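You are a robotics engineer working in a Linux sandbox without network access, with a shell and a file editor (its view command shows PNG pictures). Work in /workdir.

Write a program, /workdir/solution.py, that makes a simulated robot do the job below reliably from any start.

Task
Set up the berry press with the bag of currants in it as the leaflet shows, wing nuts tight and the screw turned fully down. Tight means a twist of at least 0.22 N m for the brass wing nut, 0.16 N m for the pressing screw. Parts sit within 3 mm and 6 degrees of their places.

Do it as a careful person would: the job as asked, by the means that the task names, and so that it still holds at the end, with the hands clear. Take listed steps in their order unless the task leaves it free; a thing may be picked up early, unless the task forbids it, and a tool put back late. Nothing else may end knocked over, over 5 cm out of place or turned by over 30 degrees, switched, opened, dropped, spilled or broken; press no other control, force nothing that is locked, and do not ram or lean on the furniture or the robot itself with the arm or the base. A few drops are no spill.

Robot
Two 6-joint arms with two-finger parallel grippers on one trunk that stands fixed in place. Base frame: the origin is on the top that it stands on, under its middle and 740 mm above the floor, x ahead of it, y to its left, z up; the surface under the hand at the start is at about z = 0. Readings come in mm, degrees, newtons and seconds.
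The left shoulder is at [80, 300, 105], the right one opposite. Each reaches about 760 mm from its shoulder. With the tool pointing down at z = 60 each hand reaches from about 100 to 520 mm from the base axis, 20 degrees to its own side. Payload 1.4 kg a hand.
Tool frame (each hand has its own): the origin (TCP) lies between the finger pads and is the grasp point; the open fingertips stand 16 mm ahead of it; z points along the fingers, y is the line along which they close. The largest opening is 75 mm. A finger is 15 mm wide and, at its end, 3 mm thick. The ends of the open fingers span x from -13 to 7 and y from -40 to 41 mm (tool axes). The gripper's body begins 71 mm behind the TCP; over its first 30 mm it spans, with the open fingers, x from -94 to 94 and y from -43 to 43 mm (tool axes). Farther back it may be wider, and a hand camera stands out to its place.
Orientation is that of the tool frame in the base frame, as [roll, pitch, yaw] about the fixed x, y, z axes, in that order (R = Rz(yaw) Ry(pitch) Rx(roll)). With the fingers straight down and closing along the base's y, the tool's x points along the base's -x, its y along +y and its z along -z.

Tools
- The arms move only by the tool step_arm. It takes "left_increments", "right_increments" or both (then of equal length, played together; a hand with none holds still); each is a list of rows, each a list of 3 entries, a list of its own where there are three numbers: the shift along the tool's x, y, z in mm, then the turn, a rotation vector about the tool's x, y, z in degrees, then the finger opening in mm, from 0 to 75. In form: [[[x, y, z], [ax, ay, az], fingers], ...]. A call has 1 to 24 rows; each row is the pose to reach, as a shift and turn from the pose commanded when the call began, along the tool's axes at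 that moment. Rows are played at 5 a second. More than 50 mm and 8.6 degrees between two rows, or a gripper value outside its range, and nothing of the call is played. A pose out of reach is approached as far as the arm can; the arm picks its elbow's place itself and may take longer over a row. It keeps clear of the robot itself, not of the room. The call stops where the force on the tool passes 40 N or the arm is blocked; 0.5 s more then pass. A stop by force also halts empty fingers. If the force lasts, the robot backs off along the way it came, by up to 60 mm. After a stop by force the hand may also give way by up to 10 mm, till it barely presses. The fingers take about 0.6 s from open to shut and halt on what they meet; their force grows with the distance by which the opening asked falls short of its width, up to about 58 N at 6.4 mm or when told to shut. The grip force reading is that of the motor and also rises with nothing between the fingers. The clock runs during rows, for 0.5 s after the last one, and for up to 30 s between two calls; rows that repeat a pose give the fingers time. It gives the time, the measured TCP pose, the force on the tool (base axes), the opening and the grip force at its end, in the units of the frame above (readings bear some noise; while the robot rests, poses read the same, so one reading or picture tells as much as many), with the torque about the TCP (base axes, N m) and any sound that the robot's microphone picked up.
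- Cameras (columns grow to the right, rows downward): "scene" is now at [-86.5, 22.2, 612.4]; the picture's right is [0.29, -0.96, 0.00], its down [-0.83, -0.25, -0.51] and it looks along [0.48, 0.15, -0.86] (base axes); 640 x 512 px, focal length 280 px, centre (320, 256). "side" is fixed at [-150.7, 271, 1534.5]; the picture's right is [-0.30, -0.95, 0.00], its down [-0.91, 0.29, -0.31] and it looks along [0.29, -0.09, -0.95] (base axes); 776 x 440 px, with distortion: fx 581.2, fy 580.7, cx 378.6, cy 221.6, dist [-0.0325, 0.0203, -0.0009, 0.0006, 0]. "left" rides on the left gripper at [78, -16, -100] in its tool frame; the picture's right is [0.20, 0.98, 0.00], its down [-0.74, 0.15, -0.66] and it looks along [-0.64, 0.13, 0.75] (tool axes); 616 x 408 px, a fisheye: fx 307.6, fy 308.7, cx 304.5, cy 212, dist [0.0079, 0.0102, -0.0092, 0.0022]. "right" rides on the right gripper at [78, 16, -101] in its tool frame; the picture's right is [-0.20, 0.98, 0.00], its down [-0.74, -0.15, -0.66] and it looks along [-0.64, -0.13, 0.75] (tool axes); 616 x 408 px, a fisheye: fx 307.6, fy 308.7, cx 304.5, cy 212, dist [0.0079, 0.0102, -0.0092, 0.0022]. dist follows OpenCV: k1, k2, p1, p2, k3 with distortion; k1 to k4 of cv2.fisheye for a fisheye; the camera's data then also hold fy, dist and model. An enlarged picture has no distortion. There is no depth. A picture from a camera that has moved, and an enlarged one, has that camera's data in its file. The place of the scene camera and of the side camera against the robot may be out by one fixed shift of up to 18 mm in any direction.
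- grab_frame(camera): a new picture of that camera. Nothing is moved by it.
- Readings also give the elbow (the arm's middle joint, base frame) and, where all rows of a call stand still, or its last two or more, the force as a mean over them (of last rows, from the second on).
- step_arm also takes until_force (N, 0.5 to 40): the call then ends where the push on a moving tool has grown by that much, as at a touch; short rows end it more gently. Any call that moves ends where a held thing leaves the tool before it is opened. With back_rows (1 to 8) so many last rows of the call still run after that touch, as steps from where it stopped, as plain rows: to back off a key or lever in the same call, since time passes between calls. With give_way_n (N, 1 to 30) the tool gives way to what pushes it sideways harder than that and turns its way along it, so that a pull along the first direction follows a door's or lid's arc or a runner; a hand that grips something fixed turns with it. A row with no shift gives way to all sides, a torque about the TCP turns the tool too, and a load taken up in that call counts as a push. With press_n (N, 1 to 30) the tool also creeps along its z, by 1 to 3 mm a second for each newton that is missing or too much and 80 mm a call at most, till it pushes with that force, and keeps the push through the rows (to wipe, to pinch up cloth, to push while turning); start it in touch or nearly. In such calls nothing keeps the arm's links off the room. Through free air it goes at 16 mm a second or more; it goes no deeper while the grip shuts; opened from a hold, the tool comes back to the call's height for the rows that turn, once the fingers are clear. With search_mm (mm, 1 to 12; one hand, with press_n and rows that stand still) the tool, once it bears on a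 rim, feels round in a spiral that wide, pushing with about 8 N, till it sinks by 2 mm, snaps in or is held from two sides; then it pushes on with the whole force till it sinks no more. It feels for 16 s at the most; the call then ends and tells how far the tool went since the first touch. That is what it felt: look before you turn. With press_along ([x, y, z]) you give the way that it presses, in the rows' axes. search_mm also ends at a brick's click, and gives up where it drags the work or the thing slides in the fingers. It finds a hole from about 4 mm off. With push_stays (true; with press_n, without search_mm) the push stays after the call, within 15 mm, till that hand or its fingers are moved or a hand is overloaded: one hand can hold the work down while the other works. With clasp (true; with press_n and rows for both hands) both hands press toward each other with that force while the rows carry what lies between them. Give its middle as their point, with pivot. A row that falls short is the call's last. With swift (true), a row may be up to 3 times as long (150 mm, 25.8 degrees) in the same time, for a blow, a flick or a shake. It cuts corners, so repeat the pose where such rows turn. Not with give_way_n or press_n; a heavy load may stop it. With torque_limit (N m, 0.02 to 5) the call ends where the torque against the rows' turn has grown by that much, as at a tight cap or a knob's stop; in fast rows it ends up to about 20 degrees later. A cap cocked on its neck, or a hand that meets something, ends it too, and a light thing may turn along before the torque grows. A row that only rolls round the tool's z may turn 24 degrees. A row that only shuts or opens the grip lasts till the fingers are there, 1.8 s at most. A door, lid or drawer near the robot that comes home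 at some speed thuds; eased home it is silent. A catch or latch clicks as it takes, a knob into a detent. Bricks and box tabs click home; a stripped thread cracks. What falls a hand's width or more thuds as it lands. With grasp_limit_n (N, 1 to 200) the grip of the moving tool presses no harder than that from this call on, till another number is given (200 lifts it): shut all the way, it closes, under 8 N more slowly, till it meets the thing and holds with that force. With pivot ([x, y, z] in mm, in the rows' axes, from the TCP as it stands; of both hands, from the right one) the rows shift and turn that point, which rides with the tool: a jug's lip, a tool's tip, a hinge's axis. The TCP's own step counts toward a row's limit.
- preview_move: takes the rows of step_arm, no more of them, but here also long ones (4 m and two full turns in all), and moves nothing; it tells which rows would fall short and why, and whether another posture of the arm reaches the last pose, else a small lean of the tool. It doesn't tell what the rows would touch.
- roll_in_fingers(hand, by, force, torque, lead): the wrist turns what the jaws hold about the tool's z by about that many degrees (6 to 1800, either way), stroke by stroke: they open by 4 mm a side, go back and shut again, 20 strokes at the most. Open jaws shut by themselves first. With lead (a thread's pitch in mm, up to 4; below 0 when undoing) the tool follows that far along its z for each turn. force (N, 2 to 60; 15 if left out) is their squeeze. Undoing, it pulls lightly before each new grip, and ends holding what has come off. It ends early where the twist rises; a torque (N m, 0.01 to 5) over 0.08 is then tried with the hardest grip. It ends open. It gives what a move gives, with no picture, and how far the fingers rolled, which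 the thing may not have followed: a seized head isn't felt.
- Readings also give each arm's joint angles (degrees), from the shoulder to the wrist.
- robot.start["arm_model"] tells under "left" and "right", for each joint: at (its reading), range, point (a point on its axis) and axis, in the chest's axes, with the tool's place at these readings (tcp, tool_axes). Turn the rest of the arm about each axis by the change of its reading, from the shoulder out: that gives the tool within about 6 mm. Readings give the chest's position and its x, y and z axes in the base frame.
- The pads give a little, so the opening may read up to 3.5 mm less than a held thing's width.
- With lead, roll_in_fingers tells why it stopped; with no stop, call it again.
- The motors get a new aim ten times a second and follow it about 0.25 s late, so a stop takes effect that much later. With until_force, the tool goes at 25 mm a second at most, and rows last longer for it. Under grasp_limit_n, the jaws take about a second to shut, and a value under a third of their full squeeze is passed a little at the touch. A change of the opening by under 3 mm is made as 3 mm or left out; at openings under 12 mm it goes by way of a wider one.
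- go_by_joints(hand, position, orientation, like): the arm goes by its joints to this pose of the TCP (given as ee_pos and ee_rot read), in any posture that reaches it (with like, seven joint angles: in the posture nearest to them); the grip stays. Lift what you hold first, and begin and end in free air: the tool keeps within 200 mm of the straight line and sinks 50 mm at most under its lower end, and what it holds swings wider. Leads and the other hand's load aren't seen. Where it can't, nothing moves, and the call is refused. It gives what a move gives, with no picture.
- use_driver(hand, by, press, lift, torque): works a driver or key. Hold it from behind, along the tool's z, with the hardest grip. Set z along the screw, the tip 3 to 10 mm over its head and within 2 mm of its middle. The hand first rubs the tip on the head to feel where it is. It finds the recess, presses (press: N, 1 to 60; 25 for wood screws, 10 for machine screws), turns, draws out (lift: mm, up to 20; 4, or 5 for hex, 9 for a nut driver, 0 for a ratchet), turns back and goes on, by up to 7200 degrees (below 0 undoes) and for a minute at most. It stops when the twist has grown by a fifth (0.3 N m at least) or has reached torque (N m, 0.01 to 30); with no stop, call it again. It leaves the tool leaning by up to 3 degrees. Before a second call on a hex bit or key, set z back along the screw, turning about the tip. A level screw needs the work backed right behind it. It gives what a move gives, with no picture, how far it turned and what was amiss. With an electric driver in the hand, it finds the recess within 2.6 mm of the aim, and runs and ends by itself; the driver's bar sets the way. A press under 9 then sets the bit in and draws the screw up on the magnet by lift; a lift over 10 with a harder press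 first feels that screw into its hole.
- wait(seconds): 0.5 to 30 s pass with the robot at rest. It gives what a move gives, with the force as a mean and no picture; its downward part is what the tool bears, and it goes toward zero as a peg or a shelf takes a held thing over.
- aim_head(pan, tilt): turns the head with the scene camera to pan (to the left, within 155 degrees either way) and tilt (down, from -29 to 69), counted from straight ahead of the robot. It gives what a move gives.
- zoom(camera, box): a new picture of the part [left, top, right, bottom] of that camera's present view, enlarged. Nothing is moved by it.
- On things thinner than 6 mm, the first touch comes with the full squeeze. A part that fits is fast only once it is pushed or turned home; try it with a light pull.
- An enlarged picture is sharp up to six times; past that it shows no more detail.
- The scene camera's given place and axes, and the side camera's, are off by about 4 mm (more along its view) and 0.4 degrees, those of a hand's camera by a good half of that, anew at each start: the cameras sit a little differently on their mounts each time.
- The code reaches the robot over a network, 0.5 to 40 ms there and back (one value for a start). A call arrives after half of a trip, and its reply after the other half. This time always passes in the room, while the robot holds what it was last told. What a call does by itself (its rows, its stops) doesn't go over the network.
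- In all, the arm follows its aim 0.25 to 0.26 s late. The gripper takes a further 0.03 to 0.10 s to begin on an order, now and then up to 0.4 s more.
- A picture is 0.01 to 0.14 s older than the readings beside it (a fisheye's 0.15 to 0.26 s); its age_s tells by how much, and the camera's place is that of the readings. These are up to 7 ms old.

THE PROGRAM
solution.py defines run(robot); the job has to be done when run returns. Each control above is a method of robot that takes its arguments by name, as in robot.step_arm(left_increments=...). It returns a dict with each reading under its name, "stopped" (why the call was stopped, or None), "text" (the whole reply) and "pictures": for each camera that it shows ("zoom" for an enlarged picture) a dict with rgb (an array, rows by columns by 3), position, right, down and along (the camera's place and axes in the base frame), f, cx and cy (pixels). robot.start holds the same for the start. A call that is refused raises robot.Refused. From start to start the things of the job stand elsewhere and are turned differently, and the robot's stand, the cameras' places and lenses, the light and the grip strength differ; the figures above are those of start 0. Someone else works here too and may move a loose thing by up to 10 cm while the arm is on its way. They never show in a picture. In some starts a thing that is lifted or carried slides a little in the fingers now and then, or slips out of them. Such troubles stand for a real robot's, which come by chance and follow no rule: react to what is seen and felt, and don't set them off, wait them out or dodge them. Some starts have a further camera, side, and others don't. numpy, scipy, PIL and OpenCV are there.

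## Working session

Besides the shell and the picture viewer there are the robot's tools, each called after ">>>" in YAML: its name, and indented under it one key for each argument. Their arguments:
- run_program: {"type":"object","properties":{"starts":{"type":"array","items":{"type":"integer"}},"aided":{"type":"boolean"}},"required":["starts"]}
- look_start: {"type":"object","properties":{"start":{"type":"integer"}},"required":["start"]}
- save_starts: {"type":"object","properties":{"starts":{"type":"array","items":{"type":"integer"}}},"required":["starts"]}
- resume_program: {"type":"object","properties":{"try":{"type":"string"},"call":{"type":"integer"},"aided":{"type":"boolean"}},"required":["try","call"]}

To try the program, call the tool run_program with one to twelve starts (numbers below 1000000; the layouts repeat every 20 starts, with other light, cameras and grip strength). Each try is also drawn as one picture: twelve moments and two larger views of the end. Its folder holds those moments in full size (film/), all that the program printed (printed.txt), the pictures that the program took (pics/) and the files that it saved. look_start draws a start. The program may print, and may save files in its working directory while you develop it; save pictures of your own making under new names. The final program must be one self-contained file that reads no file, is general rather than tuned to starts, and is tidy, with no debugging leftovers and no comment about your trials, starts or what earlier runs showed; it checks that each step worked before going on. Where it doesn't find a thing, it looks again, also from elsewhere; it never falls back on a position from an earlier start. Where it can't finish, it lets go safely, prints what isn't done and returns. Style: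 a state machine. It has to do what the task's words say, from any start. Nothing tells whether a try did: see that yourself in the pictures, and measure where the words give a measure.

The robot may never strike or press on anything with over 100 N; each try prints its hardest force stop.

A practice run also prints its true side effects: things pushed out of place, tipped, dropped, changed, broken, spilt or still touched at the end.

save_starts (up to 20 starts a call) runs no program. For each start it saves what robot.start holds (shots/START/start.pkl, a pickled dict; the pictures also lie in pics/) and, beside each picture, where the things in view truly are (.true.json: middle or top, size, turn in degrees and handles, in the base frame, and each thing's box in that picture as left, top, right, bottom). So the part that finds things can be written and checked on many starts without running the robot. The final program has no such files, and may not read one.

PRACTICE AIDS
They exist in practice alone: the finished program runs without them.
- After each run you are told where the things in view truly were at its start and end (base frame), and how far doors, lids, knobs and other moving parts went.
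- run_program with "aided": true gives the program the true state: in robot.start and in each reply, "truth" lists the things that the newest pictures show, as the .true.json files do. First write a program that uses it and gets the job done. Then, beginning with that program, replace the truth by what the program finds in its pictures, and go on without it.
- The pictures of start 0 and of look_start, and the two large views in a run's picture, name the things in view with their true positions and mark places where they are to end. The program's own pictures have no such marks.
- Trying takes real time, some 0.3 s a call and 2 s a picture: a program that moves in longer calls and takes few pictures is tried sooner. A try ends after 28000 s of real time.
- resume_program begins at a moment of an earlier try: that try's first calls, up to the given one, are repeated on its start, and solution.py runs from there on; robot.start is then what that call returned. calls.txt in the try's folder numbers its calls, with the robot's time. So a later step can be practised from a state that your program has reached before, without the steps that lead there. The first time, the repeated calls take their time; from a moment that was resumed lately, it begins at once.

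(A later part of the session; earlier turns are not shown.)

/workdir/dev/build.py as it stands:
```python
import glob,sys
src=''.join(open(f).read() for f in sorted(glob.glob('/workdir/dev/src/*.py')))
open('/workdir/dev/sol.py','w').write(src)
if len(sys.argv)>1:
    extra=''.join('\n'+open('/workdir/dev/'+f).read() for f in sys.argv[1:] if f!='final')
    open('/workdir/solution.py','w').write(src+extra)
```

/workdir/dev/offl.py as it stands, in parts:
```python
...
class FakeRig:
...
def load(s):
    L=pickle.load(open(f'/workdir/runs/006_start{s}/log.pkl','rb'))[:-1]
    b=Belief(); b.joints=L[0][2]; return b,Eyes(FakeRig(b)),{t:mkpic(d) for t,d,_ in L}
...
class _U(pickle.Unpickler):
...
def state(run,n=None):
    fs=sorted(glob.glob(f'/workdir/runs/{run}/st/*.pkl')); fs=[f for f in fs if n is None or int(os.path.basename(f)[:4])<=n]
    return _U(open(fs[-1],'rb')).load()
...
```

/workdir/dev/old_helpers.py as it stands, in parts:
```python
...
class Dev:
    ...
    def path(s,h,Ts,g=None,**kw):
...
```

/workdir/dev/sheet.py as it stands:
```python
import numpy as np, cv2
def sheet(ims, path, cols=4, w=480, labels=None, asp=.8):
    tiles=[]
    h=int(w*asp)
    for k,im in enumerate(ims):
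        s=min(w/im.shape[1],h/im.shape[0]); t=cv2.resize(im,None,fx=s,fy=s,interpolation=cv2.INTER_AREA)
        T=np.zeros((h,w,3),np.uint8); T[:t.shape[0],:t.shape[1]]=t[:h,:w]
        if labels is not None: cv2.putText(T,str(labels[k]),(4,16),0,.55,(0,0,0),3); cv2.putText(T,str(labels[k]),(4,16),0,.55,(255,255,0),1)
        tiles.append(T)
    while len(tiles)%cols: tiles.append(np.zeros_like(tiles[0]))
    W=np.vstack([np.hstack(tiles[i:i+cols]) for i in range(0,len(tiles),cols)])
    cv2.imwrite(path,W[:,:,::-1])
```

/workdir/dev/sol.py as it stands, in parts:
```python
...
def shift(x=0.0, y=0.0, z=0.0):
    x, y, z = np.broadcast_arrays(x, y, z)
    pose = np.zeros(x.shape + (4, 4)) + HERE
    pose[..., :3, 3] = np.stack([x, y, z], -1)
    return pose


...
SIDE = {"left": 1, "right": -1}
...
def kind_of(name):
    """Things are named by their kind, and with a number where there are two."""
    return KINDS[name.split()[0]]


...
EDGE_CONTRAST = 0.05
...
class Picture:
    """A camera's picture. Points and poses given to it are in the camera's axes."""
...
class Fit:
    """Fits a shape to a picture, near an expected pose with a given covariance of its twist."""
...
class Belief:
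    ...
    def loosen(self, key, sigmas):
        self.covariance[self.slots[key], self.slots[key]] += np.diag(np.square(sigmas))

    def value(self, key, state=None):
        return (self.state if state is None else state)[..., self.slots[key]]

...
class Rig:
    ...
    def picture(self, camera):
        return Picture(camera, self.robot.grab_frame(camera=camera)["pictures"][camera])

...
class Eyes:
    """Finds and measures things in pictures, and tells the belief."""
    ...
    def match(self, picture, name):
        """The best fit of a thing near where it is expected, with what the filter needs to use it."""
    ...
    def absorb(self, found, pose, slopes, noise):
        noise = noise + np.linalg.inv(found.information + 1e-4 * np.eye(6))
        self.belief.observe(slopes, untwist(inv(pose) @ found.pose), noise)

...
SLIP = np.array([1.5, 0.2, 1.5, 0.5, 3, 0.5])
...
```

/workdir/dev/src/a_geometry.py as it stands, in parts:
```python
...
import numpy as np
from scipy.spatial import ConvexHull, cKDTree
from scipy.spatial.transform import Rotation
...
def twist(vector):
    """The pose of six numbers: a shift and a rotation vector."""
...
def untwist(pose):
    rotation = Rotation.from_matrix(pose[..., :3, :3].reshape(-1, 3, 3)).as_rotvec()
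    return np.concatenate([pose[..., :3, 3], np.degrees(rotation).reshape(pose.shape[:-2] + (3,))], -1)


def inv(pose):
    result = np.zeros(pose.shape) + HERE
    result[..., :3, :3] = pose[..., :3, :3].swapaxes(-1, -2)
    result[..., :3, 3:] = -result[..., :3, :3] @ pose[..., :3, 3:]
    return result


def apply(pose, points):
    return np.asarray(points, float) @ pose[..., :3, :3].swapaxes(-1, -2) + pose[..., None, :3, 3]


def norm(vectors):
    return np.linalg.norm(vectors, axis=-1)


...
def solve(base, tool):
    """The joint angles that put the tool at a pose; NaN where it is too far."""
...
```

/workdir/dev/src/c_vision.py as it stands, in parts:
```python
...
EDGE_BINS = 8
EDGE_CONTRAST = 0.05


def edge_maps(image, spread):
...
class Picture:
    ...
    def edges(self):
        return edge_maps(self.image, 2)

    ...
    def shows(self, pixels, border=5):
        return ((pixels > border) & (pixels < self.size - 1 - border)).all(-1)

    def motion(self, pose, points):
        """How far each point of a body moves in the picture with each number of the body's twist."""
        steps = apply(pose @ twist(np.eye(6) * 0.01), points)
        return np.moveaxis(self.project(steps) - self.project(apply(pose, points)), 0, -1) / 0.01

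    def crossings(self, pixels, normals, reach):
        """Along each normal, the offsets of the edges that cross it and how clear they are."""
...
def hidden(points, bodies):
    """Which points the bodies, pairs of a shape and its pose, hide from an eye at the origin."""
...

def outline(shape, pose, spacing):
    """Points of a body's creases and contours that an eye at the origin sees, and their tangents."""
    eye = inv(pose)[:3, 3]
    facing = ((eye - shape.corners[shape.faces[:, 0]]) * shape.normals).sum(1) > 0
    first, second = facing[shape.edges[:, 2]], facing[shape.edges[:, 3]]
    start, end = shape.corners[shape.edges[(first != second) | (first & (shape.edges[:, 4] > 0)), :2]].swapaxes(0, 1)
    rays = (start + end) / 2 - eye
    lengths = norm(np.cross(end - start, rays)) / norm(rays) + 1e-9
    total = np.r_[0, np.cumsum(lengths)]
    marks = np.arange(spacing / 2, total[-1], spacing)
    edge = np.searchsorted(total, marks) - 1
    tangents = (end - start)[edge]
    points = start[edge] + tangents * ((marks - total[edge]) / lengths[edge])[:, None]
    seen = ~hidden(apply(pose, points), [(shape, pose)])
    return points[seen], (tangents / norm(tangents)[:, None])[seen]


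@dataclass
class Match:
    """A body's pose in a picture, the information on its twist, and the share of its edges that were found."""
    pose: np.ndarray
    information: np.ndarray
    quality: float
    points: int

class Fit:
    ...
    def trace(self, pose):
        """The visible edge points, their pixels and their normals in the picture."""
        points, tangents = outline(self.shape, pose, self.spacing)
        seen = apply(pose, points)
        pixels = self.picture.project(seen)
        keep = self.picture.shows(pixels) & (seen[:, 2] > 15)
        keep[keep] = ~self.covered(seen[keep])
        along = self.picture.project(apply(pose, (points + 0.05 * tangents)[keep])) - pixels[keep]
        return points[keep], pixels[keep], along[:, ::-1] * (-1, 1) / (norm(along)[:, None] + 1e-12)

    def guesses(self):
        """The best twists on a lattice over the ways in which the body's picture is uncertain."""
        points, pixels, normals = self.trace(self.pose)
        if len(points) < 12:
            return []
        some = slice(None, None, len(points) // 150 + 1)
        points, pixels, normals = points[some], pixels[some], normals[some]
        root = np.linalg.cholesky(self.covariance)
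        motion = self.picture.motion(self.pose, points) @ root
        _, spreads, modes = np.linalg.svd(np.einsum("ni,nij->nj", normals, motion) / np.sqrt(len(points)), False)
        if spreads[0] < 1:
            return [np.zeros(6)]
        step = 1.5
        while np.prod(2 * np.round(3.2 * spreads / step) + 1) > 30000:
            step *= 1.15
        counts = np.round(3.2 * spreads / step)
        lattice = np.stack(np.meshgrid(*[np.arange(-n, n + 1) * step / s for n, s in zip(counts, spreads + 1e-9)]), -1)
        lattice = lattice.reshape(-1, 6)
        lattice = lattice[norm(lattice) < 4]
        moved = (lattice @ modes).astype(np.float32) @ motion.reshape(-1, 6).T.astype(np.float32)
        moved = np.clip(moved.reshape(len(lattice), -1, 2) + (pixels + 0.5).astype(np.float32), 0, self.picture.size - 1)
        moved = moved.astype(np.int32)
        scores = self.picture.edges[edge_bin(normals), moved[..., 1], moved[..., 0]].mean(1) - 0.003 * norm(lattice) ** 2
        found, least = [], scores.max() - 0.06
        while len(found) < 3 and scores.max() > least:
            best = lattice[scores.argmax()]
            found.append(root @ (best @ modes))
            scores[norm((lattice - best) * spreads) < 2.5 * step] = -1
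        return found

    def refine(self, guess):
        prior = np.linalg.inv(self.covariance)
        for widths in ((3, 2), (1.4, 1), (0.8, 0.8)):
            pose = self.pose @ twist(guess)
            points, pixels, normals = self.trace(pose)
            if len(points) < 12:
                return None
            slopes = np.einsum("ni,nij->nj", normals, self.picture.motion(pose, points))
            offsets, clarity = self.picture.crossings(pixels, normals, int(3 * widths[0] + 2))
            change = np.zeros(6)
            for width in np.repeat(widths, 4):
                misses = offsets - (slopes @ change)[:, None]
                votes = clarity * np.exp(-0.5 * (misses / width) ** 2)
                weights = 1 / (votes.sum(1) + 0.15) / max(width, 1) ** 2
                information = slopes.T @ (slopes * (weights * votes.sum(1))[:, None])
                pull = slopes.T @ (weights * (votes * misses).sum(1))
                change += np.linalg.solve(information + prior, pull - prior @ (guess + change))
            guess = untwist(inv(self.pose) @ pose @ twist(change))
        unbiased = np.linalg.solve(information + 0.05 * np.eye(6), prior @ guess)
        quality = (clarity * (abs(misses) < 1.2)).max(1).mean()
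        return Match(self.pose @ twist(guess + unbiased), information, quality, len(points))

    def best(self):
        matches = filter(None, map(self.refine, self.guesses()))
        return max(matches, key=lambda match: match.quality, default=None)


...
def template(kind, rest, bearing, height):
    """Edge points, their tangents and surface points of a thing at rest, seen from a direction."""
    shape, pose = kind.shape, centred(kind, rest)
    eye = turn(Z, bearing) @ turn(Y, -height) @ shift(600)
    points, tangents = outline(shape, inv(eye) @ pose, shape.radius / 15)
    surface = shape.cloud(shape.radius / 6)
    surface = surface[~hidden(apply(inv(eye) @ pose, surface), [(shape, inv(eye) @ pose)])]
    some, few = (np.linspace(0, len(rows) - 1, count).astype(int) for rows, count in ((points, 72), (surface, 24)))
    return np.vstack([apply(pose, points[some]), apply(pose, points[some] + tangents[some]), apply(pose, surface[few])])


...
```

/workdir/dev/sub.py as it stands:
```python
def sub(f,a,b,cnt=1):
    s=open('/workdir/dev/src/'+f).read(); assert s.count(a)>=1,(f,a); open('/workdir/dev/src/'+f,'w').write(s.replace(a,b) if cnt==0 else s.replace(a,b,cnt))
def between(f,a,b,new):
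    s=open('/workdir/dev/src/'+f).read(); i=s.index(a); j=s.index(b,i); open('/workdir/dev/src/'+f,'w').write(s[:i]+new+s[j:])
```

```bash
cd /workdir/dev && cat offl.py sub.py && cat cfg.json && ls /workdir/runs | tail -20 && df -h /workdir | tail -1 && for r in 030_start30 030_start31 030_start34; do echo $r; grep -c "on \(left\|right\)" ../runs/$r/log.txt; grep "see . .* NO" ../runs/$r/log.txt | cut -c1-110; done
```

```text
from sol import *
import sol,pickle,time,json,glob
from sheet import sheet
np.set_printoptions(precision=2,suppress=True,linewidth=170)
def truth(s):
    th={}
    for f in glob.glob(f'/workdir/shots/{s%20}/pics/*.true.json'):
        for t in json.load(open(f))['things']: th[(t['name'],tuple(t['centre']))]=t
    out={}
    for t in th.values():
        n=t['name']; k=[k for k in('holder','grid','half','pin','bag','disc','yoke','nut','screw','leaflet','basin') if k in n][0]
        c=t['centre']; T=shift(c[0],c[1])@turn(Z,t['yaw'])
        if k in('grid','yoke'): T=T@turn(Z,90)
        if k=='half': T=T@turn(Z,180)@shift(-26.5)
        if k=='pin': T=T@shift(z=6)
        if k=='screw': T=T@KINDS['screw'].rests[0]@shift(z=-43) if t['tilt']>45 else T@shift(z=6)
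        if k=='screw' and t['tilt']>45: T[2,3]=6.6
        if k=='leaflet': T=T@turn(Z,90)@shift(-96)
        if k in('half','pin','nut'): k+=' 2' if k+' 1' in out else ' 1'
        out[k]=T
    return out
class FakeRig:
    def __init__(s,b): s.belief=b; s.gap={h:75 for h in SIDE}
def mkpic(d):
    p=Picture.__new__(Picture); p.__dict__.update(d); p.camera='scene'; return p
def draw(eyes,pic,names=None,scale=1):
    b=eyes.belief; im=cv2.resize(pic.rgb,None,fx=scale,fy=scale,interpolation=cv2.INTER_CUBIC).copy()
    for n in names or b.places:
        T=inv(b.eye(pic))@b.pose(n); f=Fit(pic,kind_of(n).shape,T,np.zeros((6,6)),eyes.cover(pic,n))
        for u,v in ((f.trace(T)[1]+.5)*scale-.5).round().astype(int): im[v,u]=(0,255,255)
    return im
def load(s):
    L=pickle.load(open(f'/workdir/runs/006_start{s}/log.pkl','rb'))[:-1]
    b=Belief(); b.joints=L[0][2]; return b,Eyes(FakeRig(b)),{t:mkpic(d) for t,d,_ in L}
STARTS=[0,1,2,3,4,6,7,8,10,13,15,17]
import os
class _U(pickle.Unpickler):
    def persistent_load(s,i): return None if i=='robot' else getattr(sol,i[2:])
def state(run,n=None):
    fs=sorted(glob.glob(f'/workdir/runs/{run}/st/*.pkl')); fs=[f for f in fs if n is None or int(os.path.basename(f)[:4])<=n]
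    return _U(open(fs[-1],'rb')).load()
def picture(run,n):
    f=glob.glob(f'/workdir/runs/{run}/pics/{n:03d}_*.json')[0]; d=json.load(open(f)); d['rgb']=cv2.imread(f[:-4]+'png')[:,:,::-1].copy()
    c=f[:-5].split('_')[-1]; return Picture('scene' if c=='zoom' else c,d)
def sub(f,a,b,cnt=1):
    s=open('/workdir/dev/src/'+f).read(); assert s.count(a)>=1,(f,a); open('/workdir/dev/src/'+f,'w').write(s.replace(a,b) if cnt==0 else s.replace(a,b,cnt))
def between(f,a,b,new):
    s=open('/workdir/dev/src/'+f).read(); i=s.index(a); j=s.index(b,i); open('/workdir/dev/src/'+f,'w').write(s[:i]+new+s[j:])
{"draw": 1, "stop": 5, "states": ["survey", "calibrate", "sweep", "plan", "approach", "grasp", "carry", "fit", "release", "hunt", "search", "check", "prepare_nut", "wind", "tighten_nut", "prepare_screw", "stir", "tighten_screw", "leave", "recover", "set_aside", "give_up", "finish"], "call": 232, "keep": 1}026_start7
027_start21
027_start22
027_start23
027_start24
027_start25
027_start26
028_start21
029_start21
030_start28
030_start29
030_start30
030_start31
030_start32
030_start33
030_start34
030_start35
031_start33
032_start33
033_start35
/dev/vda        252G  4.2G   78G   6% /
030_start30
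97
[250 323]     see r pin 1 NO  | on press 0.1 0.7 0.3 0.4 0.4 -0.2 | press -71.6 0.7 53.1 0.4 0.3 29.8
[306 400]     see r pin 2 NO  | on press 0.5 -0.6 0.1 -1.1 0.7 0.0 | press 72.2 -0.6 52.9 -1.1 0.7 0.0
[325 414]     see r pin 2 NO  | on press 0.5 -0.6 0.1 -1.1 0.7 0.1 | press 72.2 -0.6 52.9 -1.1 0.7 0.1
[338 430]     see r press NO  | on table -0.6 8.6 0.0 0.0 0.0 0.0 | at 349.5 -49.4 0.0
[344 435]     see r press NO  | on table -0.6 8.6 0.0 0.0 0.0 0.0 | at 349.5 -49.4 0.0
[370 461]     see r pin 1 NO  | on press -0.3 0.6 0.2 0.1 -0.2 -0.1 | press -72.0 0.6 53.0 0.1 -0.2 29.9
[694 1006]     see r pin 1 NO  | on press -0.1 0.6 0.2 0.1 -0.2 -0.1 | press -71.8 0.6 53.0 0.1 -0.2 29.9
030_start31
87
[24 19]     see s screw NO q0.17 n226 inn -2.4 -0.2 -0.5 -2.3 1.5 28.4 | on holder 0.0 0.0 0.0 0.0 0.0 0.0 | a
[55 86]     see r nut 1 NO  | on table -5.7 -3.1 0.0 0.0 0.0 -1.0 | at 290.3 -465.1 0.0
[57 88]     see r nut 1 NO  | on table -5.6 -3.2 0.0 0.0 0.0 -1.0 | at 290.4 -465.2 0.0
[247 294]     see r pin 1 NO  | on press 0.6 2.4 -0.3 0.8 0.4 -0.5 | press -71.1 2.4 52.5 1.0 0.1 44.5
[282 337]     see l pin 2 NO  | on press -1.0 -2.5 0.4 -1.7 0.3 0.3 | press 70.7 -2.5 53.2 -1.7 0.5 15.3
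[306 372]     see r pin 2 NO  | on press -1.0 -2.5 0.4 -1.8 0.3 0.3 | press 70.7 -2.5 53.2 -1.7 0.5 15.3
[355 425]     see r pin 1 NO  | on press -1.5 2.5 0.3 1.0 0.2 -0.7 | press -73.2 2.5 53.1 1.0 -0.2 44.3
[675 983]     see l pin 2 NO  | on press -1.7 -2.2 -0.0 -1.7 0.8 0.1 | press 70.0 -2.2 52.8 -1.6 1.0 15.1
030_start34
82
[29 23]     see s screw NO q0.19 n221 inn -1.6 -1.2 0.8 2.2 -2.6 -2.1 | on holder 0.0 0.0 0.0 0.0 0.0 0.0 | at
[195 255]     see r pin 2 NO  | on press 0.3 2.4 0.4 1.6 0.4 0.1 | press -71.4 2.4 53.2 1.6 -0.0 30.1
[223 288]     see l pin 2 NO  | on press 0.1 2.3 0.4 1.6 0.5 0.1 | press -71.6 2.3 53.2 1.7 0.0 30.1
[225 291]     see l pin 1 NO  | on press 1.5 1.5 -0.4 0.3 -0.1 0.1 | press 73.2 1.5 52.4 0.3 -0.1 0.1
[253 318]     see l pin 1 NO  | on press 1.6 1.5 -0.4 0.3 -0.1 0.2 | press 73.3 1.5 52.4 0.3 -0.1 0.2
[277 344]     see l pin 1 NO  | on press 1.6 1.5 -0.4 0.3 -0.2 0.2 | press 73.3 1.5 52.4 0.3 -0.2 0.2
[663 988]     see l pin 2 NO  | on press 0.4 1.4 0.4 1.5 0.1 0.2 | press -71.3 1.4 53.2 1.5 -0.3 30.2
```

```bash
cd /workdir/dev && export OMP_NUM_THREADS=1 && python3 - <<'E'
from sub import *
f='c_vision.py'
between(f,'def outline(','@dataclass\nclass Match','''def outline(shape, pose, spacing):
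    """Points of a body's creases and contours that an eye at the origin sees, their tangents, and which are contours.

    Along a contour's tangent the body lies to the left in the picture.
    """
    eye = inv(pose)[:3, 3]
    facing = ((eye - shape.corners[shape.faces[:, 0]]) * shape.normals).sum(1) > 0
    first, second = facing[shape.edges[:, 2]], facing[shape.edges[:, 3]]
    shown = (first != second) | (first & (shape.edges[:, 4] > 0))
    start, end = shape.corners[shape.edges[shown, :2]].swapaxes(0, 1)
    rays = (start + end) / 2 - eye
    across = np.cross(rays, end - start)
    senses = np.where((across * shape.normals[shape.edges[shown, 2:4]].sum(1)).sum(1) > 0, 1, -1)
    lengths = norm(across) / norm(rays) + 1e-9
    total = np.r_[0, np.cumsum(lengths)]
    marks = np.arange(spacing / 2, total[-1], spacing)
    edge = np.searchsorted(total, marks) - 1
    tangents = (end - start)[edge]
    points = start[edge] + tangents * ((marks - total[edge]) / lengths[edge])[:, None]
    seen = ~hidden(apply(pose, points), [(shape, pose)])
    return points[seen], (tangents * (senses[edge] / norm(tangents))[:, None])[seen], (first != second)[shown][edge][seen]


''')
sub(f,'''        """The visible edge points, their pixels and their normals in the picture."""
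        points, tangents = outline(self.shape, pose, self.spacing)''','''        """The visible edge points, their pixels, their outward normals in the picture, and which are contours."""
        points, tangents, contours = outline(self.shape, pose, self.spacing)''')
sub(f,'''along[:, ::-1] * (-1, 1) / (norm(along)[:, None] + 1e-12)''','''along[:, ::-1] * (-1, 1) / (norm(along)[:, None] + 1e-12), contours[keep]''')
sub(f,'''        points, pixels, normals = self.trace(self.pose)
        if len(points) < 12:
            return []''','''        points, pixels, normals, _ = self.trace(self.pose)
        if len(points) < 12:
            return []''')
between(f,'    def refine(self, guess):','    def best(self):','''    def refine(self, guess):
        """Fit the twist, and with it how much fatter than it is the body shows."""
        prior = block_diag(np.linalg.inv(self.covariance), 1 / FATNESS ** 2)
        for widths in ((3, 2), (1.4, 1), (0.8, 0.8)):
            pose = self.pose @ twist(guess)
            points, pixels, normals, contours = self.trace(pose)
            if len(points) < 12:
                return None
            slopes = np.c_[np.einsum("ni,nij->nj", normals, self.picture.motion(pose, points)), contours]
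            offsets, clarity = self.picture.crossings(pixels, normals, int(3 * widths[0] + 2))
            change = np.zeros(7)
            for width in np.repeat(widths, 4):
                misses = offsets - (slopes @ change)[:, None]
                votes = clarity * np.exp(-0.5 * (misses / width) ** 2)
                weights = 1 / (votes.sum(1) + 0.15) / max(width, 1) ** 2
                information = slopes.T @ (slopes * (weights * votes.sum(1))[:, None])
                pull = slopes.T @ (weights * (votes * misses).sum(1))
                change += np.linalg.solve(information + prior, pull - prior @ (np.r_[guess, 0] + change))
            guess = untwist(inv(self.pose) @ pose @ twist(change[:6]))
        information = information[:6, :6] - np.outer(information[6, :6], information[6, :6]) / (information + prior)[6, 6]
        unbiased = np.linalg.solve(information + 0.05 * np.eye(6), prior[:6, :6] @ guess)
        quality = (clarity * (abs(misses) < 1.2)).max(1).mean()
        self.fat = change[6]
        return Match(self.pose @ twist(guess + unbiased), information, quality, len(points))

''')
sub(f,'EDGE_CONTRAST = 0.05\n','EDGE_CONTRAST = 0.05\nFATNESS = 0.35\n')
sub(f,'    points, tangents = outline(shape, inv(eye) @ pose, shape.radius / 15)','    points, tangents, _ = outline(shape, inv(eye) @ pose, shape.radius / 15)')
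sub('a_geometry.py','from scipy.spatial import','from scipy.linalg import block_diag\nfrom scipy.spatial import')
E
python3 build.py x_dev.py; ls ../runs/033_start35/kp | tr '\n' ' '; W=170 ./lg 033_start35 230 272 | grep -v "see . \(press\|half\)" | cut -c1-170
```

```text
0234.pkl 0236.pkl 0238.pkl 0240.pkl 0242.pkl 0245.pkl 0248.pkl 0250.pkl 0252.pkl 0254.pkl 0256.pkl 0258.pkl 0260.pkl 0262.pkl 0264.pkl 0266.pkl 0268.pkl 0270.pkl 0273.pkl 0274.pkl 0275.pkl 0276.pkl 0277.pkl 0278.pkl 0279.pkl [232 297] resumed /workdir/runs/030_start35/st/0232_297.20_plan.pkl 0.46855577202829446
[232 297] == plan | front pin half 1 wall 0
[232 297] == approach | front pin pin 1 right lean 24 w14.8 cost 1.1 final True wall 1
[233 302] >r 16r 407.7 -172.8 -43.5 | 34.0 -7.6 91.9 g29 @ 152.8 -574.8 141.4 F 0.0 -2.1 1.7 M 0.06 0.04 0.04 gap 28.4 0.0 
[234 302] see r holder OK q0.69 n198 inn 2.7 -3.1 2.7 -0.2 0.3 -0.0 | at 196.4 -533.8 0.0
[234 302] see r pin 1 OK q0.77 n84 inn 3.0 -0.3 -2.9 -0.1 -0.1 -0.3 | at 175.2 -576.1 5.9
[234 302] == grasp | front pin pin 1 wall 5
[235 303] >r 4r 0.1 0.2 21.7 | 0.2 -1.0 0.4 g29 @ 159.3 -583.8 123.1 F -0.6 0.2 0.9 M 0.06 0.01 0.04 gap 28.4 0.1 
[236 303] see r holder OK q0.66 n197 inn -0.6 -0.4 0.4 -0.3 0.1 0.0 | at 196.4 -533.8 0.0
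[236 303] see r pin 1 OK q0.78 n93 inn 2.9 -0.3 -2.8 0.2 0.4 0.5 | at 175.3 -576.4 5.7
[237 305] >r 5r 5.8 -0.4 18.2 | -0.1 0.0 -0.1 g29 @ 159.2 -586.7 103.1 F 0.2 -0.3 0.8 M 0.05 0.00 0.04 gap 28.4 0.1 
[238 305] see r holder OK q0.60 n200 inn -0.3 -0.8 0.7 -0.1 -0.1 -0.3 | at 196.1 -534.0 0.0
[238 305] see r pin 1 OK q0.82 n102 inn 2.8 -0.5 -1.9 0.0 0.1 -1.2 | at 175.0 -576.6 5.5
[239 306] >r 2r -0.7 -1.3 -0.2 g29 @ 157.8 -587.0 103.0 F 1.1 1.8 0.2 M 0.04 -0.05 -0.01 gap 28.4 0.0 
[240 306] see r holder OK q0.62 n202 inn -0.3 -0.3 0.4 -0.2 -0.0 -0.2 | at 196.0 -534.0 0.0
[240 306] see r pin 1 OK q0.82 n100 inn 2.5 -0.4 -1.8 0.2 0.2 -1.4 | at 175.0 -576.8 5.4
[241 307] >r 2r -1.0 -0.4 0.0 | -0.1 -0.0 -0.1 g29 @ 158.8 -589.0 103.1 F -0.4 3.4 -1.1 M 0.04 -0.01 0.07 gap 28.4 0.1 
[242 307] see r holder OK q0.65 n198 inn -0.5 0.2 -0.2 -0.1 0.2 -0.0 | at 196.1 -534.0 0.0
[242 307] see r pin 1 OK q0.80 n103 inn 2.1 -0.2 -1.8 0.0 0.4 -0.2 | at 175.2 -576.9 5.2
[243 308] >r 3r 0.0 0.0 0.0 g0 grasp_limit_n=60 @ 158.9 -589.6 104.2 F 0.9 1.4 0.3 M -0.01 -0.01 -0.06 gap 13.4 52.9 
[244 310] >r 6r -21.2 -3.0 -39.6 g0 @ 158.5 -589.6 147.7 F 0.3 0.4 -2.4 M -0.03 -0.02 -0.04 gap 13.4 53.4 
[245 310] see r pin 1 OK q0.83 n104 inn 3.2 -1.7 -0.8 0.4 -0.8 -0.7 | at 174.6 -580.1 49.3
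[245 310] == carry | front pin pin 1 wall 16
[246 316] >r 24r 246.5 310.0 -254.4 | -41.6 -2.2 -68.9 g0 @ 269.1 -140.7 233.1 F -0.8 -1.9 -3.0 M 0.09 -0.01 0.07 gap 13.4 53.4 
[247 317] >r 2r 2.5 0.7 8.4 | 1.6 1.7 0.9 g0 @ 271.2 -138.8 226.2 F -0.6 -0.6 -0.4 M 0.02 -0.01 0.04 gap 13.4 53.3 
[248 317] see r pin 1 OK q0.56 n101 inn -0.0 1.3 -0.3 0.0 0.5 -0.0 | press -72.3 2.1 129.3 0.4 0.8 15.9
[248 317] == fit | front pin pin 1 wall 25
[249 318] >r 4r 5.8 -1.1 9.4 | 0.5 -0.7 -0.0 g0 @ 269.2 -140.6 214.8 F 2.6 1.7 1.9 M -0.03 0.07 0.07 gap 13.4 52.9 
[250 318] see r pin 1 OK q0.59 n104 inn -0.4 0.1 0.2 -0.1 -0.5 -0.2 | press -74.0 -1.0 117.6 -0.4 0.5 15.6
[251 320] >r 5r -2.3 -0.9 -0.1 | -0.1 -0.5 0.3 g0 @ 270.6 -140.8 215.8 F 1.8 1.5 1.6 M -0.02 0.01 0.03 gap 13.4 52.9 
[252 320] see r pin 1 OK q0.54 n103 inn -0.3 0.2 0.3 -0.3 -0.2 0.2 | press -72.4 -0.1 118.6 -0.3 0.0 15.5
[253 322] >r 5r -1.2 -1.3 0.4 | -0.2 -0.1 0.1 g0 @ 273.4 -142.9 217.1 F 0.8 2.0 2.1 M -0.03 0.00 -0.06 gap 13.4 53.0 
[254 322] see r pin 1 OK q0.58 n103 inn -0.9 0.3 0.7 0.0 -0.0 0.2 | press -69.9 -1.9 120.1 -0.3 0.1 15.0
[255 324] >r 4r 0.8 1.2 0.8 | -0.3 -0.1 -0.1 g0 @ 271.9 -142.2 215.9 F 2.1 2.3 2.3 M -0.01 0.01 -0.01 gap 13.4 53.2 
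[256 324] see r pin 1 OK q0.61 n103 inn -0.6 0.3 0.5 -0.2 0.0 0.5 | press -71.2 -1.4 118.8 -0.1 0.0 15.0
[257 326] >r 5r -0.6 0.7 0.2 | -0.3 -0.1 -0.4 g0 @ 273.0 -141.6 215.0 F 2.1 1.8 1.9 M -0.04 -0.01 -0.05 gap 13.4 53.1 
[258 326] see r pin 1 OK q0.59 n104 inn -0.6 0.3 0.6 -0.1 -0.3 0.6 | press -69.7 -0.5 117.9 0.0 -0.3 15.4
[259 328] >r 5r 0.0 0.4 -0.8 | -0.1 0.3 -0.0 g0 @ 272.0 -141.7 216.0 F -1.8 -1.1 -2.9 M 0.00 -0.10 0.03 gap 13.4 53.0 
[260 328] see r pin 1 OK q0.59 n103 inn -0.3 0.3 0.4 -0.1 -0.2 0.3 | press -70.7 -0.9 119.2 0.0 -0.3 15.5
[261 331] >r 6r 3.8 0.7 8.6 | -0.1 0.3 0.0 g0 until_force=14 @ 272.9 -140.1 207.3 F 1.8 1.3 1.6 M -0.06 0.02 -0.03 gap 13.4 52.9 
[262 331] see r pin 1 OK q0.58 n97 inn -1.0 0.1 -0.3 -0.3 1.5 -0.0 | press -71.8 0.2 110.3 -0.2 1.1 15.6
[263 335] >r 15r 12.5 0.3 23.2 | 0.0 -1.2 0.1 g0 until_force=14 @ 272.1 -139.0 180.8 F -0.8 0.6 -0.6 M -0.05 -0.01 -0.05 gap 13.4 52.9 
[264 335] see r pin 1 OK q0.51 n82 inn -2.5 -0.0 0.2 0.2 4.3 -0.6 | press -75.9 -0.4 83.9 -0.5 4.2 15.7
[265 338] >r 13r 12.2 1.8 19.9 | 0.3 -4.0 0.4 g0 until_force=14 @ 269.5 -137.8 156.3 F 0.9 0.4 1.9 M -0.02 0.07 0.04 gap 13.4 53.2 
[266 338] see r pin 1 OK q0.58 n55 inn -1.1 -0.2 0.8 -0.6 -1.1 0.0 | press -73.8 0.7 58.6 -0.3 0.8 15.8
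[267 340] >r 2r 1.3 0.3 1.9 | 0.0 0.2 0.3 g0 @ 269.3 -137.8 154.3 F 1.9 0.7 2.5 M -0.05 0.04 0.04 gap 13.4 53.6 
[268 340] see r pin 1 OK q0.55 n61 inn -1.1 0.5 1.1 -0.2 -0.7 0.7 | press -73.2 1.1 56.6 0.0 0.2 15.7
[269 341] >r 2r -0.5 -0.9 0.2 | 0.2 -0.0 0.3 g0 @ 269.4 -137.9 154.6 F -1.2 -0.1 -3.3 M 0.05 0.01 0.03 gap 13.4 52.9 
[270 341] see r pin 1 OK q0.63 n16 inn 12.0 -1.1 -13.2 -2.8 -39.3 1.6 | press -42.1 9.6 58.0 3.9 -33.5 15.1
[271 342] >r 2r -0.4 -0.0 -0.7 g0 @ 269.7 -138.0 155.1 F -1.7 -1.6 -3.1 M 0.01 0.01 0.02 gap 13.4 53.6 
[272 345] >r 23r -54.7 -6.3 -44.7 | -1.2 33.8 0.1 g0 @ 300.2 -129.9 169.2 F -8.0 -3.6 -5.2 M 0.32 -0.54 -0.02 gap 13.4 52.4 right hand out of reach, approached as far as 
[272 345] !! Trouble the pin does not go into its place
[272 345] == recover | front pin pin 1 wall 81
```

```bash
cd /workdir/dev && export OMP_NUM_THREADS=1 && cat > t20.py <<'E'
from offl import *
import sys
from offl import _U
run=sys.argv[1]; name=sys.argv[2]
F0=Fit.refine
def ref(s,g):
    r=F0(s,g)
    if r: r.fat=s.fat
    return r
Fit.refine=ref
for f in sorted(glob.glob(f'/workdir/runs/{run}/kp/*.pkl')):
    n=int(os.path.basename(f)[:4])
    if not int(sys.argv[3])<=n<=int(sys.argv[4]): continue
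    b,gaps,p=_U(open(f,'rb')).load(); r=FakeRig(b); r.gap=gaps; e=Eyes(r)
    if name not in b.places: continue
    par=b.places[name].parent
    if par in SIDE: b.loosen(name,SLIP)
    out=[]
    for fat in (0.001,0.35,1):
        sol.FATNESS=fat
        m,pose,sl,no=e.match(p,name)
        if m is None: continue
        st,cv=b.state.copy(),b.covariance.copy(); e.absorb(m,pose,sl,no)
        c=shift(*kind_of(name).shape.centre)
        out.append(f"q{m.quality:.2f} fat{m.fat:+.2f} inn {np.round(untwist(inv(pose@c)@m.pose@c)[:5],1)}"+(f" val {np.round(b.value(name)[[0,2,4]],1)}" if par in SIDE else '')); b.state,b.covariance=st,cv
    print(n,' | '.join(out))
E
python3 t20.py 033_start35 "pin 1" 230 270 | tr -s ' '; python3 t20.py 033_start35 "holder" 230 244| tr -s ' '; python3 t20.py 033_start35 "half 1" 248 254| tr -s ' '; python3 t20.py 033_start35 "press" 248 254| tr -s ' '
```

```text
234 q0.76 fat-0.00 inn [ 5.9 -3.2 -0.7 0. 0.4] | q0.75 fat-0.31 inn [ 4.5 -3.2 0.5 -0.1 0.3] | q0.75 fat-0.38 inn [ 4. -3.1 0.9 -0.1 0.3]
236 q0.79 fat-0.00 inn [ 2.7 -0.6 -2.3 -0.1 -0.4] | q0.78 fat-0.28 inn [ 1.7 -0.5 -1.6 -0.1 -0.4] | q0.76 fat-0.34 inn [ 1.3 -0.4 -1.3 -0.1 -0.4]
238 q0.83 fat-0.00 inn [ 2.9 -1.2 -1.7 0. 0.1] | q0.82 fat-0.35 inn [ 1.9 -1.1 -1. 0. 0.1] | q0.82 fat-0.41 inn [ 1.5 -1.1 -0.7 0. 0. ]
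240 q0.83 fat-0.00 inn [ 2.5 -0.6 -1.7 0.1 0.2] | q0.80 fat-0.33 inn [ 1.5 -0.5 -1.1 0.1 0.2] | q0.80 fat-0.38 inn [ 1.1 -0.4 -0.8 0.1 0.1]
242 q0.83 fat-0.00 inn [ 2. -0. -2. -0. 0.4] | q0.82 fat-0.31 inn [ 1.1 0.1 -1.4 -0. 0.1] | q0.82 fat-0.36 inn [ 0.7 0.1 -1.1 -0. 0.1]
245 q0.83 fat-0.00 inn [ 3.2 -1.7 -0.8 0.4 -0.8] val [-0.3 -0.5 -1.2] | q0.83 fat-0.30 inn [ 1.9 -1.5 0.1 0.4 -1.2] val [-1.4 0.2 -1.4] | q0.83 fat-0.35 inn [ 1.7 -1.5 0.3 0.4 -1.2] val [-1.6 0.3 -1.4]
248 q0.57 fat+0.00 inn [-0. 1.3 -0.3 0. 0.4] val [ 0.5 -1.2 -0.6] | q0.56 fat+0.19 inn [ 0.6 1.2 -0.9 0.1 1. ] val [ 1. -1.6 -0.2] | q0.57 fat+0.23 inn [ 1. 1.2 -1.3 0. 1.2] val [ 1.3 -1.7 -0. ]
250 q0.59 fat+0.00 inn [-0.4 0.1 0.2 -0.2 -0.4] val [ 0.3 -1.3 -0.9] | q0.58 fat+0.13 inn [ 0.3 0. -0.4 -0.1 -0.2] val [ 0.7 -1.5 -0.8] | q0.59 fat+0.17 inn [ 0.2 0. -0.3 -0.1 -0.4] val [ 0.6 -1.5 -0.9]
252 q0.54 fat+0.00 inn [-0.3 0.2 0.3 -0.3 -0.2] val [ 0.2 -1.1 -0.9] | q0.54 fat+0.29 inn [ 0.9 0. -0.7 -0.4 0.1] val [ 0.9 -1.6 -0.8] | q0.53 fat+0.42 inn [ 1.8 -0.1 -1.3 -0.4 0.4] val [ 1.3 -1.8 -0.7]
254 q0.57 fat+0.00 inn [-1. 0.3 0.7 0. 0. ] val [-0.2 -0.8 -0.7] | q0.57 fat+0.09 inn [-0.7 0.3 0.5 0. 0.1] val [ 0.1 -1. -0.6] | q0.57 fat+0.12 inn [-0.6 0.3 0.4 0. 0.1] val [ 0.2 -1.1 -0.6]
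256 q0.61 fat+0.00 inn [-0.6 0.3 0.5 -0.2 0. ] val [-0.1 -0.8 -0.5] | q0.62 fat+0.17 inn [ 0.2 0.2 -0.1 -0.2 0.1] val [ 0.3 -1.1 -0.6] | q0.62 fat+0.21 inn [ 0.4 0.2 -0.2 -0.2 0.1] val [ 0.4 -1.2 -0.6]
258 q0.57 fat+0.00 inn [-0.5 0.2 0.5 -0.2 -0.1] val [-0.2 -0.7 -0.6] | q0.57 fat+0.18 inn [ 0.4 0.1 -0.2 -0.1 0.3] val [ 0.4 -1. -0.3] | q0.56 fat+0.22 inn [ 0.7 0.1 -0.4 -0.1 0.5] val [ 0.5 -1. -0.2]
260 q0.58 fat+0.00 inn [-0.3 0.3 0.4 -0.1 -0.2] val [-0.2 -0.6 -0.7] | q0.58 fat+0.17 inn [ 0.5 0.1 -0.3 -0.1 0. ] val [ 0.2 -0.9 -0.7] | q0.57 fat+0.20 inn [ 0.7 0.1 -0.4 -0.1 0.1] val [ 0.3 -1. -0.6]
262 q0.58 fat+0.00 inn [-1.4 0.1 -0.2 -0.2 1.9] val [-0.4 -0.9 1.1] | q0.58 fat+0.09 inn [-1. 0. -0.4 -0.2 2. ] val [-0.2 -1. 1.1] | q0.58 fat+0.09 inn [-0.8 0. -0.5 -0.1 1.7] val [-0.2 -1.1 0.8]
264 q0.50 fat+0.00 inn [-0.3 -0.2 0.5 -0.5 -0.5] val [-0.5 -0.7 0.1] | q0.51 fat+0.06 inn [-2.3 -0.1 0.2 0.3 4.3] val [-0.7 -0.6 4.6] | q0.52 fat+0.09 inn [-2.1 -0.1 -0. 0.3 4.4] val [-0.6 -0.6 4.6]
266 q0.57 fat-0.00 inn [-0.4 -0.2 0.6 -0.8 -2. ] val [-1.4 -0.4 3.2] | q0.60 fat+0.03 inn [-0.6 -0.1 0.8 -0.9 -2.1] val [-1.2 -0.5 3.1] | q0.59 fat+0.25 inn [-0. -0.4 0.3 -0.9 -1.3] val [-1. -0.5 3.7]
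268 q0.55 fat+0.00 inn [-1.1 0.4 1.2 -0.2 -1. ] val [-1.9 0.2 3.6] | q0.56 fat-0.10 inn [-2.3 0.8 1.9 0.2 -1.2] val [-1.9 0.2 3.8] | q0.53 fat-0.10 inn [-3.3 1. 2.5 0.1 -1.5] val [-1.8 0.1 3.8]
270 q0.56 fat-0.00 inn [-1.4 0.2 0.6 0.4 -0.1] val [-2.4 0.2 4. ] | q0.57 fat-0.20 inn [-2.9 0.4 1.5 0.4 -0.4] val [-2.8 0.4 4.1] | q0.56 fat-0.33 inn [-4.3 0.6 2.4 0.3 -0.9] val [-3. 0.5 4.1]
234 q0.69 fat-0.00 inn [ 2.7 -3.1 2.7 -0.2 0.3] | q0.70 fat-0.31 inn [ 2.5 -3.2 3.2 -0.1 0. ] | q0.69 fat-0.38 inn [ 2.4 -3.2 3.3 -0.1 0. ]
236 q0.66 fat-0.00 inn [-0.6 -0.4 0.4 -0.3 0.1] | q0.66 fat-0.20 inn [-0.7 -0.4 0.7 -0.3 -0. ] | q0.66 fat-0.23 inn [-0.8 -0.4 0.7 -0.3 -0. ]
238 q0.60 fat-0.00 inn [-0.3 -0.8 0.7 -0.1 -0.1] | q0.61 fat-0.16 inn [-0.4 -0.8 0.8 -0. -0.2] | q0.61 fat-0.19 inn [-0.4 -0.8 0.9 -0. -0.2]
240 q0.62 fat-0.00 inn [-0.3 -0.3 0.4 -0.2 -0. ] | q0.62 fat-0.17 inn [-0.3 -0.3 0.5 -0.2 -0.1] | q0.62 fat-0.20 inn [-0.4 -0.3 0.6 -0.2 -0.2]
242 q0.65 fat-0.00 inn [-0.5 0.2 -0.2 -0.1 0.2] | q0.64 fat-0.16 inn [-0.5 0.2 -0. -0.1 0.1] | q0.64 fat-0.19 inn [-0.5 0.2 -0. -0.1 0.1]
248 q0.58 fat+0.00 inn [ 0.7 0.3 -1.1 -0.2 -0.3] | q0.58 fat-0.00 inn [ 0.7 0.2 -1.1 -0.2 -0.3] | q0.58 fat-0.00 inn [ 0.7 0.3 -1.1 -0.2 -0.3]
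250 q0.60 fat+0.00 inn [ 0.5 0.5 0.3 0.1 -0. ] | q0.59 fat+0.00 inn [0.6 0.4 0.3 0.1 0. ] | q0.60 fat+0.04 inn [0.6 0.5 0.2 0.1 0.1]
252 q0.58 fat+0.00 inn [ 1.2 0.8 -0.3 0. -0.1] | q0.58 fat+0.03 inn [ 1.2 0.9 -0.4 0. -0.1] | q0.59 fat+0.02 inn [ 1.2 0.8 -0.4 0. -0.1]
254 q0.60 fat+0.00 inn [ 0. -0.1 -0.1 -0.1 0.1] | q0.60 fat+0.09 inn [ 0. 0.1 -0.3 -0. 0.2] | q0.60 fat+0.09 inn [ 0. 0.2 -0.4 -0. 0.2]
248 q0.74 fat-0.00 inn [-0.1 -0.4 -0.7 -0. -0. ] | q0.71 fat-0.23 inn [-0.1 -0.4 -0.5 -0. 0.1] | q0.72 fat-0.23 inn [-0.1 -0.4 -0.6 -0.1 0.1]
250 q0.70 fat-0.00 inn [ 0.1 -0.4 0.3 0. -0.1] | q0.71 fat-0.28 inn [ 0. -0.4 0.4 -0. -0. ] | q0.71 fat-0.30 inn [ 0. -0.4 0.4 -0. -0. ]
252 q0.74 fat-0.00 inn [ 0.5 -1.2 -0.1 -0. -0. ] | q0.73 fat-0.22 inn [ 0.4 -1.2 0.1 -0. 0.1] | q0.73 fat-0.23 inn [ 0.4 -1.2 0.2 -0. 0.1]
254 q0.71 fat-0.00 inn [ 0.1 -0.1 -0.2 0.1 0.1] | q0.73 fat-0.26 inn [-0.1 -0.2 0.1 0.1 0.2] | q0.72 fat-0.25 inn [-0. -0.1 0.1 0.1 0.1]
```

```bash
cd /workdir/dev && export OMP_NUM_THREADS=1 && cat > t21.py <<'E'
from offl import *
import sys
from offl import _U
F0=Fit.refine
def ref(s,g):
    r=F0(s,g)
    if r: r.fat=s.fat
    return r
Fit.refine=ref
G=[1]
def crossings(self, pixels, normals, reach):
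    key=('lin',G[0])
    if key not in self.__dict__: self.__dict__[key]=cv2.GaussianBlur((self.rgb.astype(np.float32) / 255)**G[0], (0, 0), 0.7)
    offsets = np.arange(-reach - 2, reach + 3.0)
    profile = 0
    for aside in (-1.5, 0, 1.5):
        line = (pixels + aside * normals[:, ::-1] * (1, -1))[:, None] + normals[:, None] * offsets[:, None]
        profile = profile + cv2.remap(self.__dict__[key], line.astype(np.float32), None, cv2.INTER_LINEAR, borderMode=cv2.BORDER_REPLICATE) / 3
    slope = norm(profile[:, 2:] - profile[:, :-2])
    root=profile**(0.5/G[0]); con=norm(root[:, 3:-1] - root[:, 1:-3])
    before, at, after = slope[:, :-2], slope[:, 1:-1], slope[:, 2:]
    peak = (at > before) & (at >= after)
    return (offsets[2:-2] + peak * 0.5 * (before - after) / np.minimum(before - 2 * at + after, -1e-9), peak * con ** 2 / (con ** 2 + EDGE_CONTRAST ** 2))
Picture.crossings=crossings
run=sys.argv[1]
for name,ns in (("pin 1",(234,238,242,245,248,252,256,260,262,266)),("holder",(234,238)),("press",(248,254)),("half 1",(248,254))):
  for n in ns:
    b,gaps,p=_U(open(f'/workdir/runs/{run}/kp/{n:04d}.pkl','rb')).load(); r=FakeRig(b); r.gap=gaps; e=Eyes(r)
    par=b.places[name].parent
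    if par in SIDE: b.loosen(name,SLIP)
    out=[]
    for g in (0.5,1,2.2):
        sol.FATNESS=1; G[0]=g
        m,pose,sl,no=e.match(p,name)
        c=shift(*kind_of(name).shape.centre)
        out.append(f"q{m.quality:.2f} fat{m.fat:+.2f} inn {np.round(untwist(inv(pose@c)@m.pose@c)[:5],1)}")
    print(name,n,' | '.join(out))
E
python3 t21.py 033_start35 | tr -s ' '
```

```text
pin 1 234 q0.75 fat-0.38 inn [ 4. -3.1 0.9 -0.1 0.3] | q0.78 fat-0.23 inn [ 3.2 -3. 1.6 -0.1 0.5] | q0.76 fat+0.01 inn [ 2.8 -3. 1.9 -0.1 0.6]
pin 1 238 q0.82 fat-0.41 inn [ 1.5 -1.1 -0.7 0. 0. ] | q0.81 fat-0.23 inn [ 0.7 -1. -0.3 0. -0.1] | q0.77 fat+0.06 inn [ 0.2 -0.8 0.2 0.1 -0.5]
pin 1 242 q0.82 fat-0.36 inn [ 0.7 0.1 -1.1 -0. 0.1] | q0.81 fat-0.18 inn [-0.2 0.2 -0.6 -0. 0.1] | q0.76 fat+0.10 inn [-0.7 0.3 -0.1 -0.1 -0.3]
pin 1 245 q0.83 fat-0.35 inn [ 1.7 -1.5 0.3 0.4 -1.2] | q0.81 fat-0.24 inn [ 1. -1.4 0.8 0.3 -1.4] | q0.79 fat+0.01 inn [ 1.2 -1.4 0.6 0.2 -1.6]
pin 1 248 q0.57 fat+0.23 inn [ 1. 1.2 -1.3 0. 1.2] | q0.57 fat+0.21 inn [-0.3 1.3 -0.2 0.1 0.8] | q0.54 fat+0.11 inn [-1.9 1.4 1.3 0.3 -0.2]
pin 1 252 q0.53 fat+0.42 inn [ 1.8 -0.1 -1.3 -0.4 0.4] | q0.54 fat+0.27 inn [ 0.5 0.1 -0.2 -0.3 -0.2] | q0.52 fat+0.23 inn [ 0.1 0.1 0.3 -0.4 -0.6]
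pin 1 256 q0.62 fat+0.21 inn [ 0.4 0.2 -0.2 -0.2 0.1] | q0.62 fat+0.16 inn [-0.5 0.3 0.5 -0.2 -0.2] | q0.59 fat+0.06 inn [-1.4 0.4 1.4 -0.2 -0.7]
pin 1 260 q0.57 fat+0.20 inn [ 0.7 0.1 -0.4 -0.1 0.1] | q0.59 fat+0.17 inn [-0.7 0.3 0.8 -0.1 -0.6] | q0.55 fat+0.07 inn [-2.1 0.5 2.2 -0.1 -1.3]
pin 1 262 q0.58 fat+0.09 inn [-0.8 0. -0.5 -0.1 1.7] | q0.58 fat-0.01 inn [-2.6 0.3 0.4 -0.1 2.5] | q0.54 fat-0.11 inn [-1.9 0.2 0.8 -0.3 0.3]
pin 1 266 q0.59 fat+0.25 inn [-0. -0.4 0.3 -0.9 -1.3] | q0.57 fat+0.12 inn [-0.1 -0.2 0.8 -1. -2.5] | q0.55 fat-0.21 inn [-1.1 -0. 1.7 -0.8 -3. ]
holder 234 q0.69 fat-0.38 inn [ 2.4 -3.2 3.3 -0.1 0. ] | q0.70 fat-0.21 inn [ 2.6 -3.2 3. -0.1 -0. ] | q0.69 fat+0.09 inn [ 2.8 -3.1 2.3 -0.1 -0.1]
holder 238 q0.61 fat-0.19 inn [-0.4 -0.8 0.9 -0. -0.2] | q0.61 fat-0.07 inn [-0.3 -0.8 0.7 -0. -0.2] | q0.60 fat+0.19 inn [-0.2 -0.8 0.4 -0. -0.3]
press 248 q0.72 fat-0.23 inn [-0.1 -0.4 -0.6 -0.1 0.1] | q0.71 fat-0.18 inn [-0.2 -0.4 -0.1 -0. 0.2] | q0.68 fat-0.03 inn [-0.4 -0.4 0.4 -0.1 0.2]
press 254 q0.72 fat-0.25 inn [-0. -0.1 0.1 0.1 0.1] | q0.73 fat-0.17 inn [-0.1 -0.1 0.3 0.1 0.1] | q0.71 fat-0.00 inn [-0.2 -0.2 0.4 0. 0.2]
half 1 248 q0.58 fat-0.00 inn [ 0.7 0.3 -1.1 -0.2 -0.3] | q0.58 fat+0.01 inn [ 0.8 0.4 -1.3 -0.2 -0.2] | q0.57 fat-0.03 inn [ 0.9 0.7 -1.6 -0.2 -0.2]
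half 1 254 q0.60 fat+0.09 inn [ 0. 0.2 -0.4 -0. 0.2] | q0.61 fat+0.10 inn [ 0.1 0.3 -0.5 -0.1 0.2] | q0.56 fat+0.05 inn [ 0.2 0.3 -0.5 0. 0.1]
```

```bash
cd /workdir/dev && grep -l "identify" t*.py | head; cat qstat.py; ls -t t*.py | head -30 | tr '\n' ' '
```

```text
t17.py
import sys,re,glob,numpy as np,collections
D=collections.defaultdict(list)
for f in sum([glob.glob(f'/workdir/runs/{a}/log.txt') for a in sys.argv[1:]],[]):
    for l in open(f):
        m=re.search(r'see (.) (\w+).* (OK|NO) q(\S+) n(\d+).*\| on (\w+)',l)
        if m and int(m[5])>30: D[m[2],'s' if m[1]=='s' else {'left':'hand','right':'hand'}.get(m[6],m[6])].append(float(m[4]))
for k,v in sorted(D.items()): print(k,len(v),np.percentile(v,[0,2,10,50,90]).round(2))
t21.py t20.py t18.py t15.py t17.py t16.py t14.py t5.py t13.py t12.py t11.py t10.py t9.py t8.py t7.py t6.py t4.py t3.py t2.py t1.py 
```

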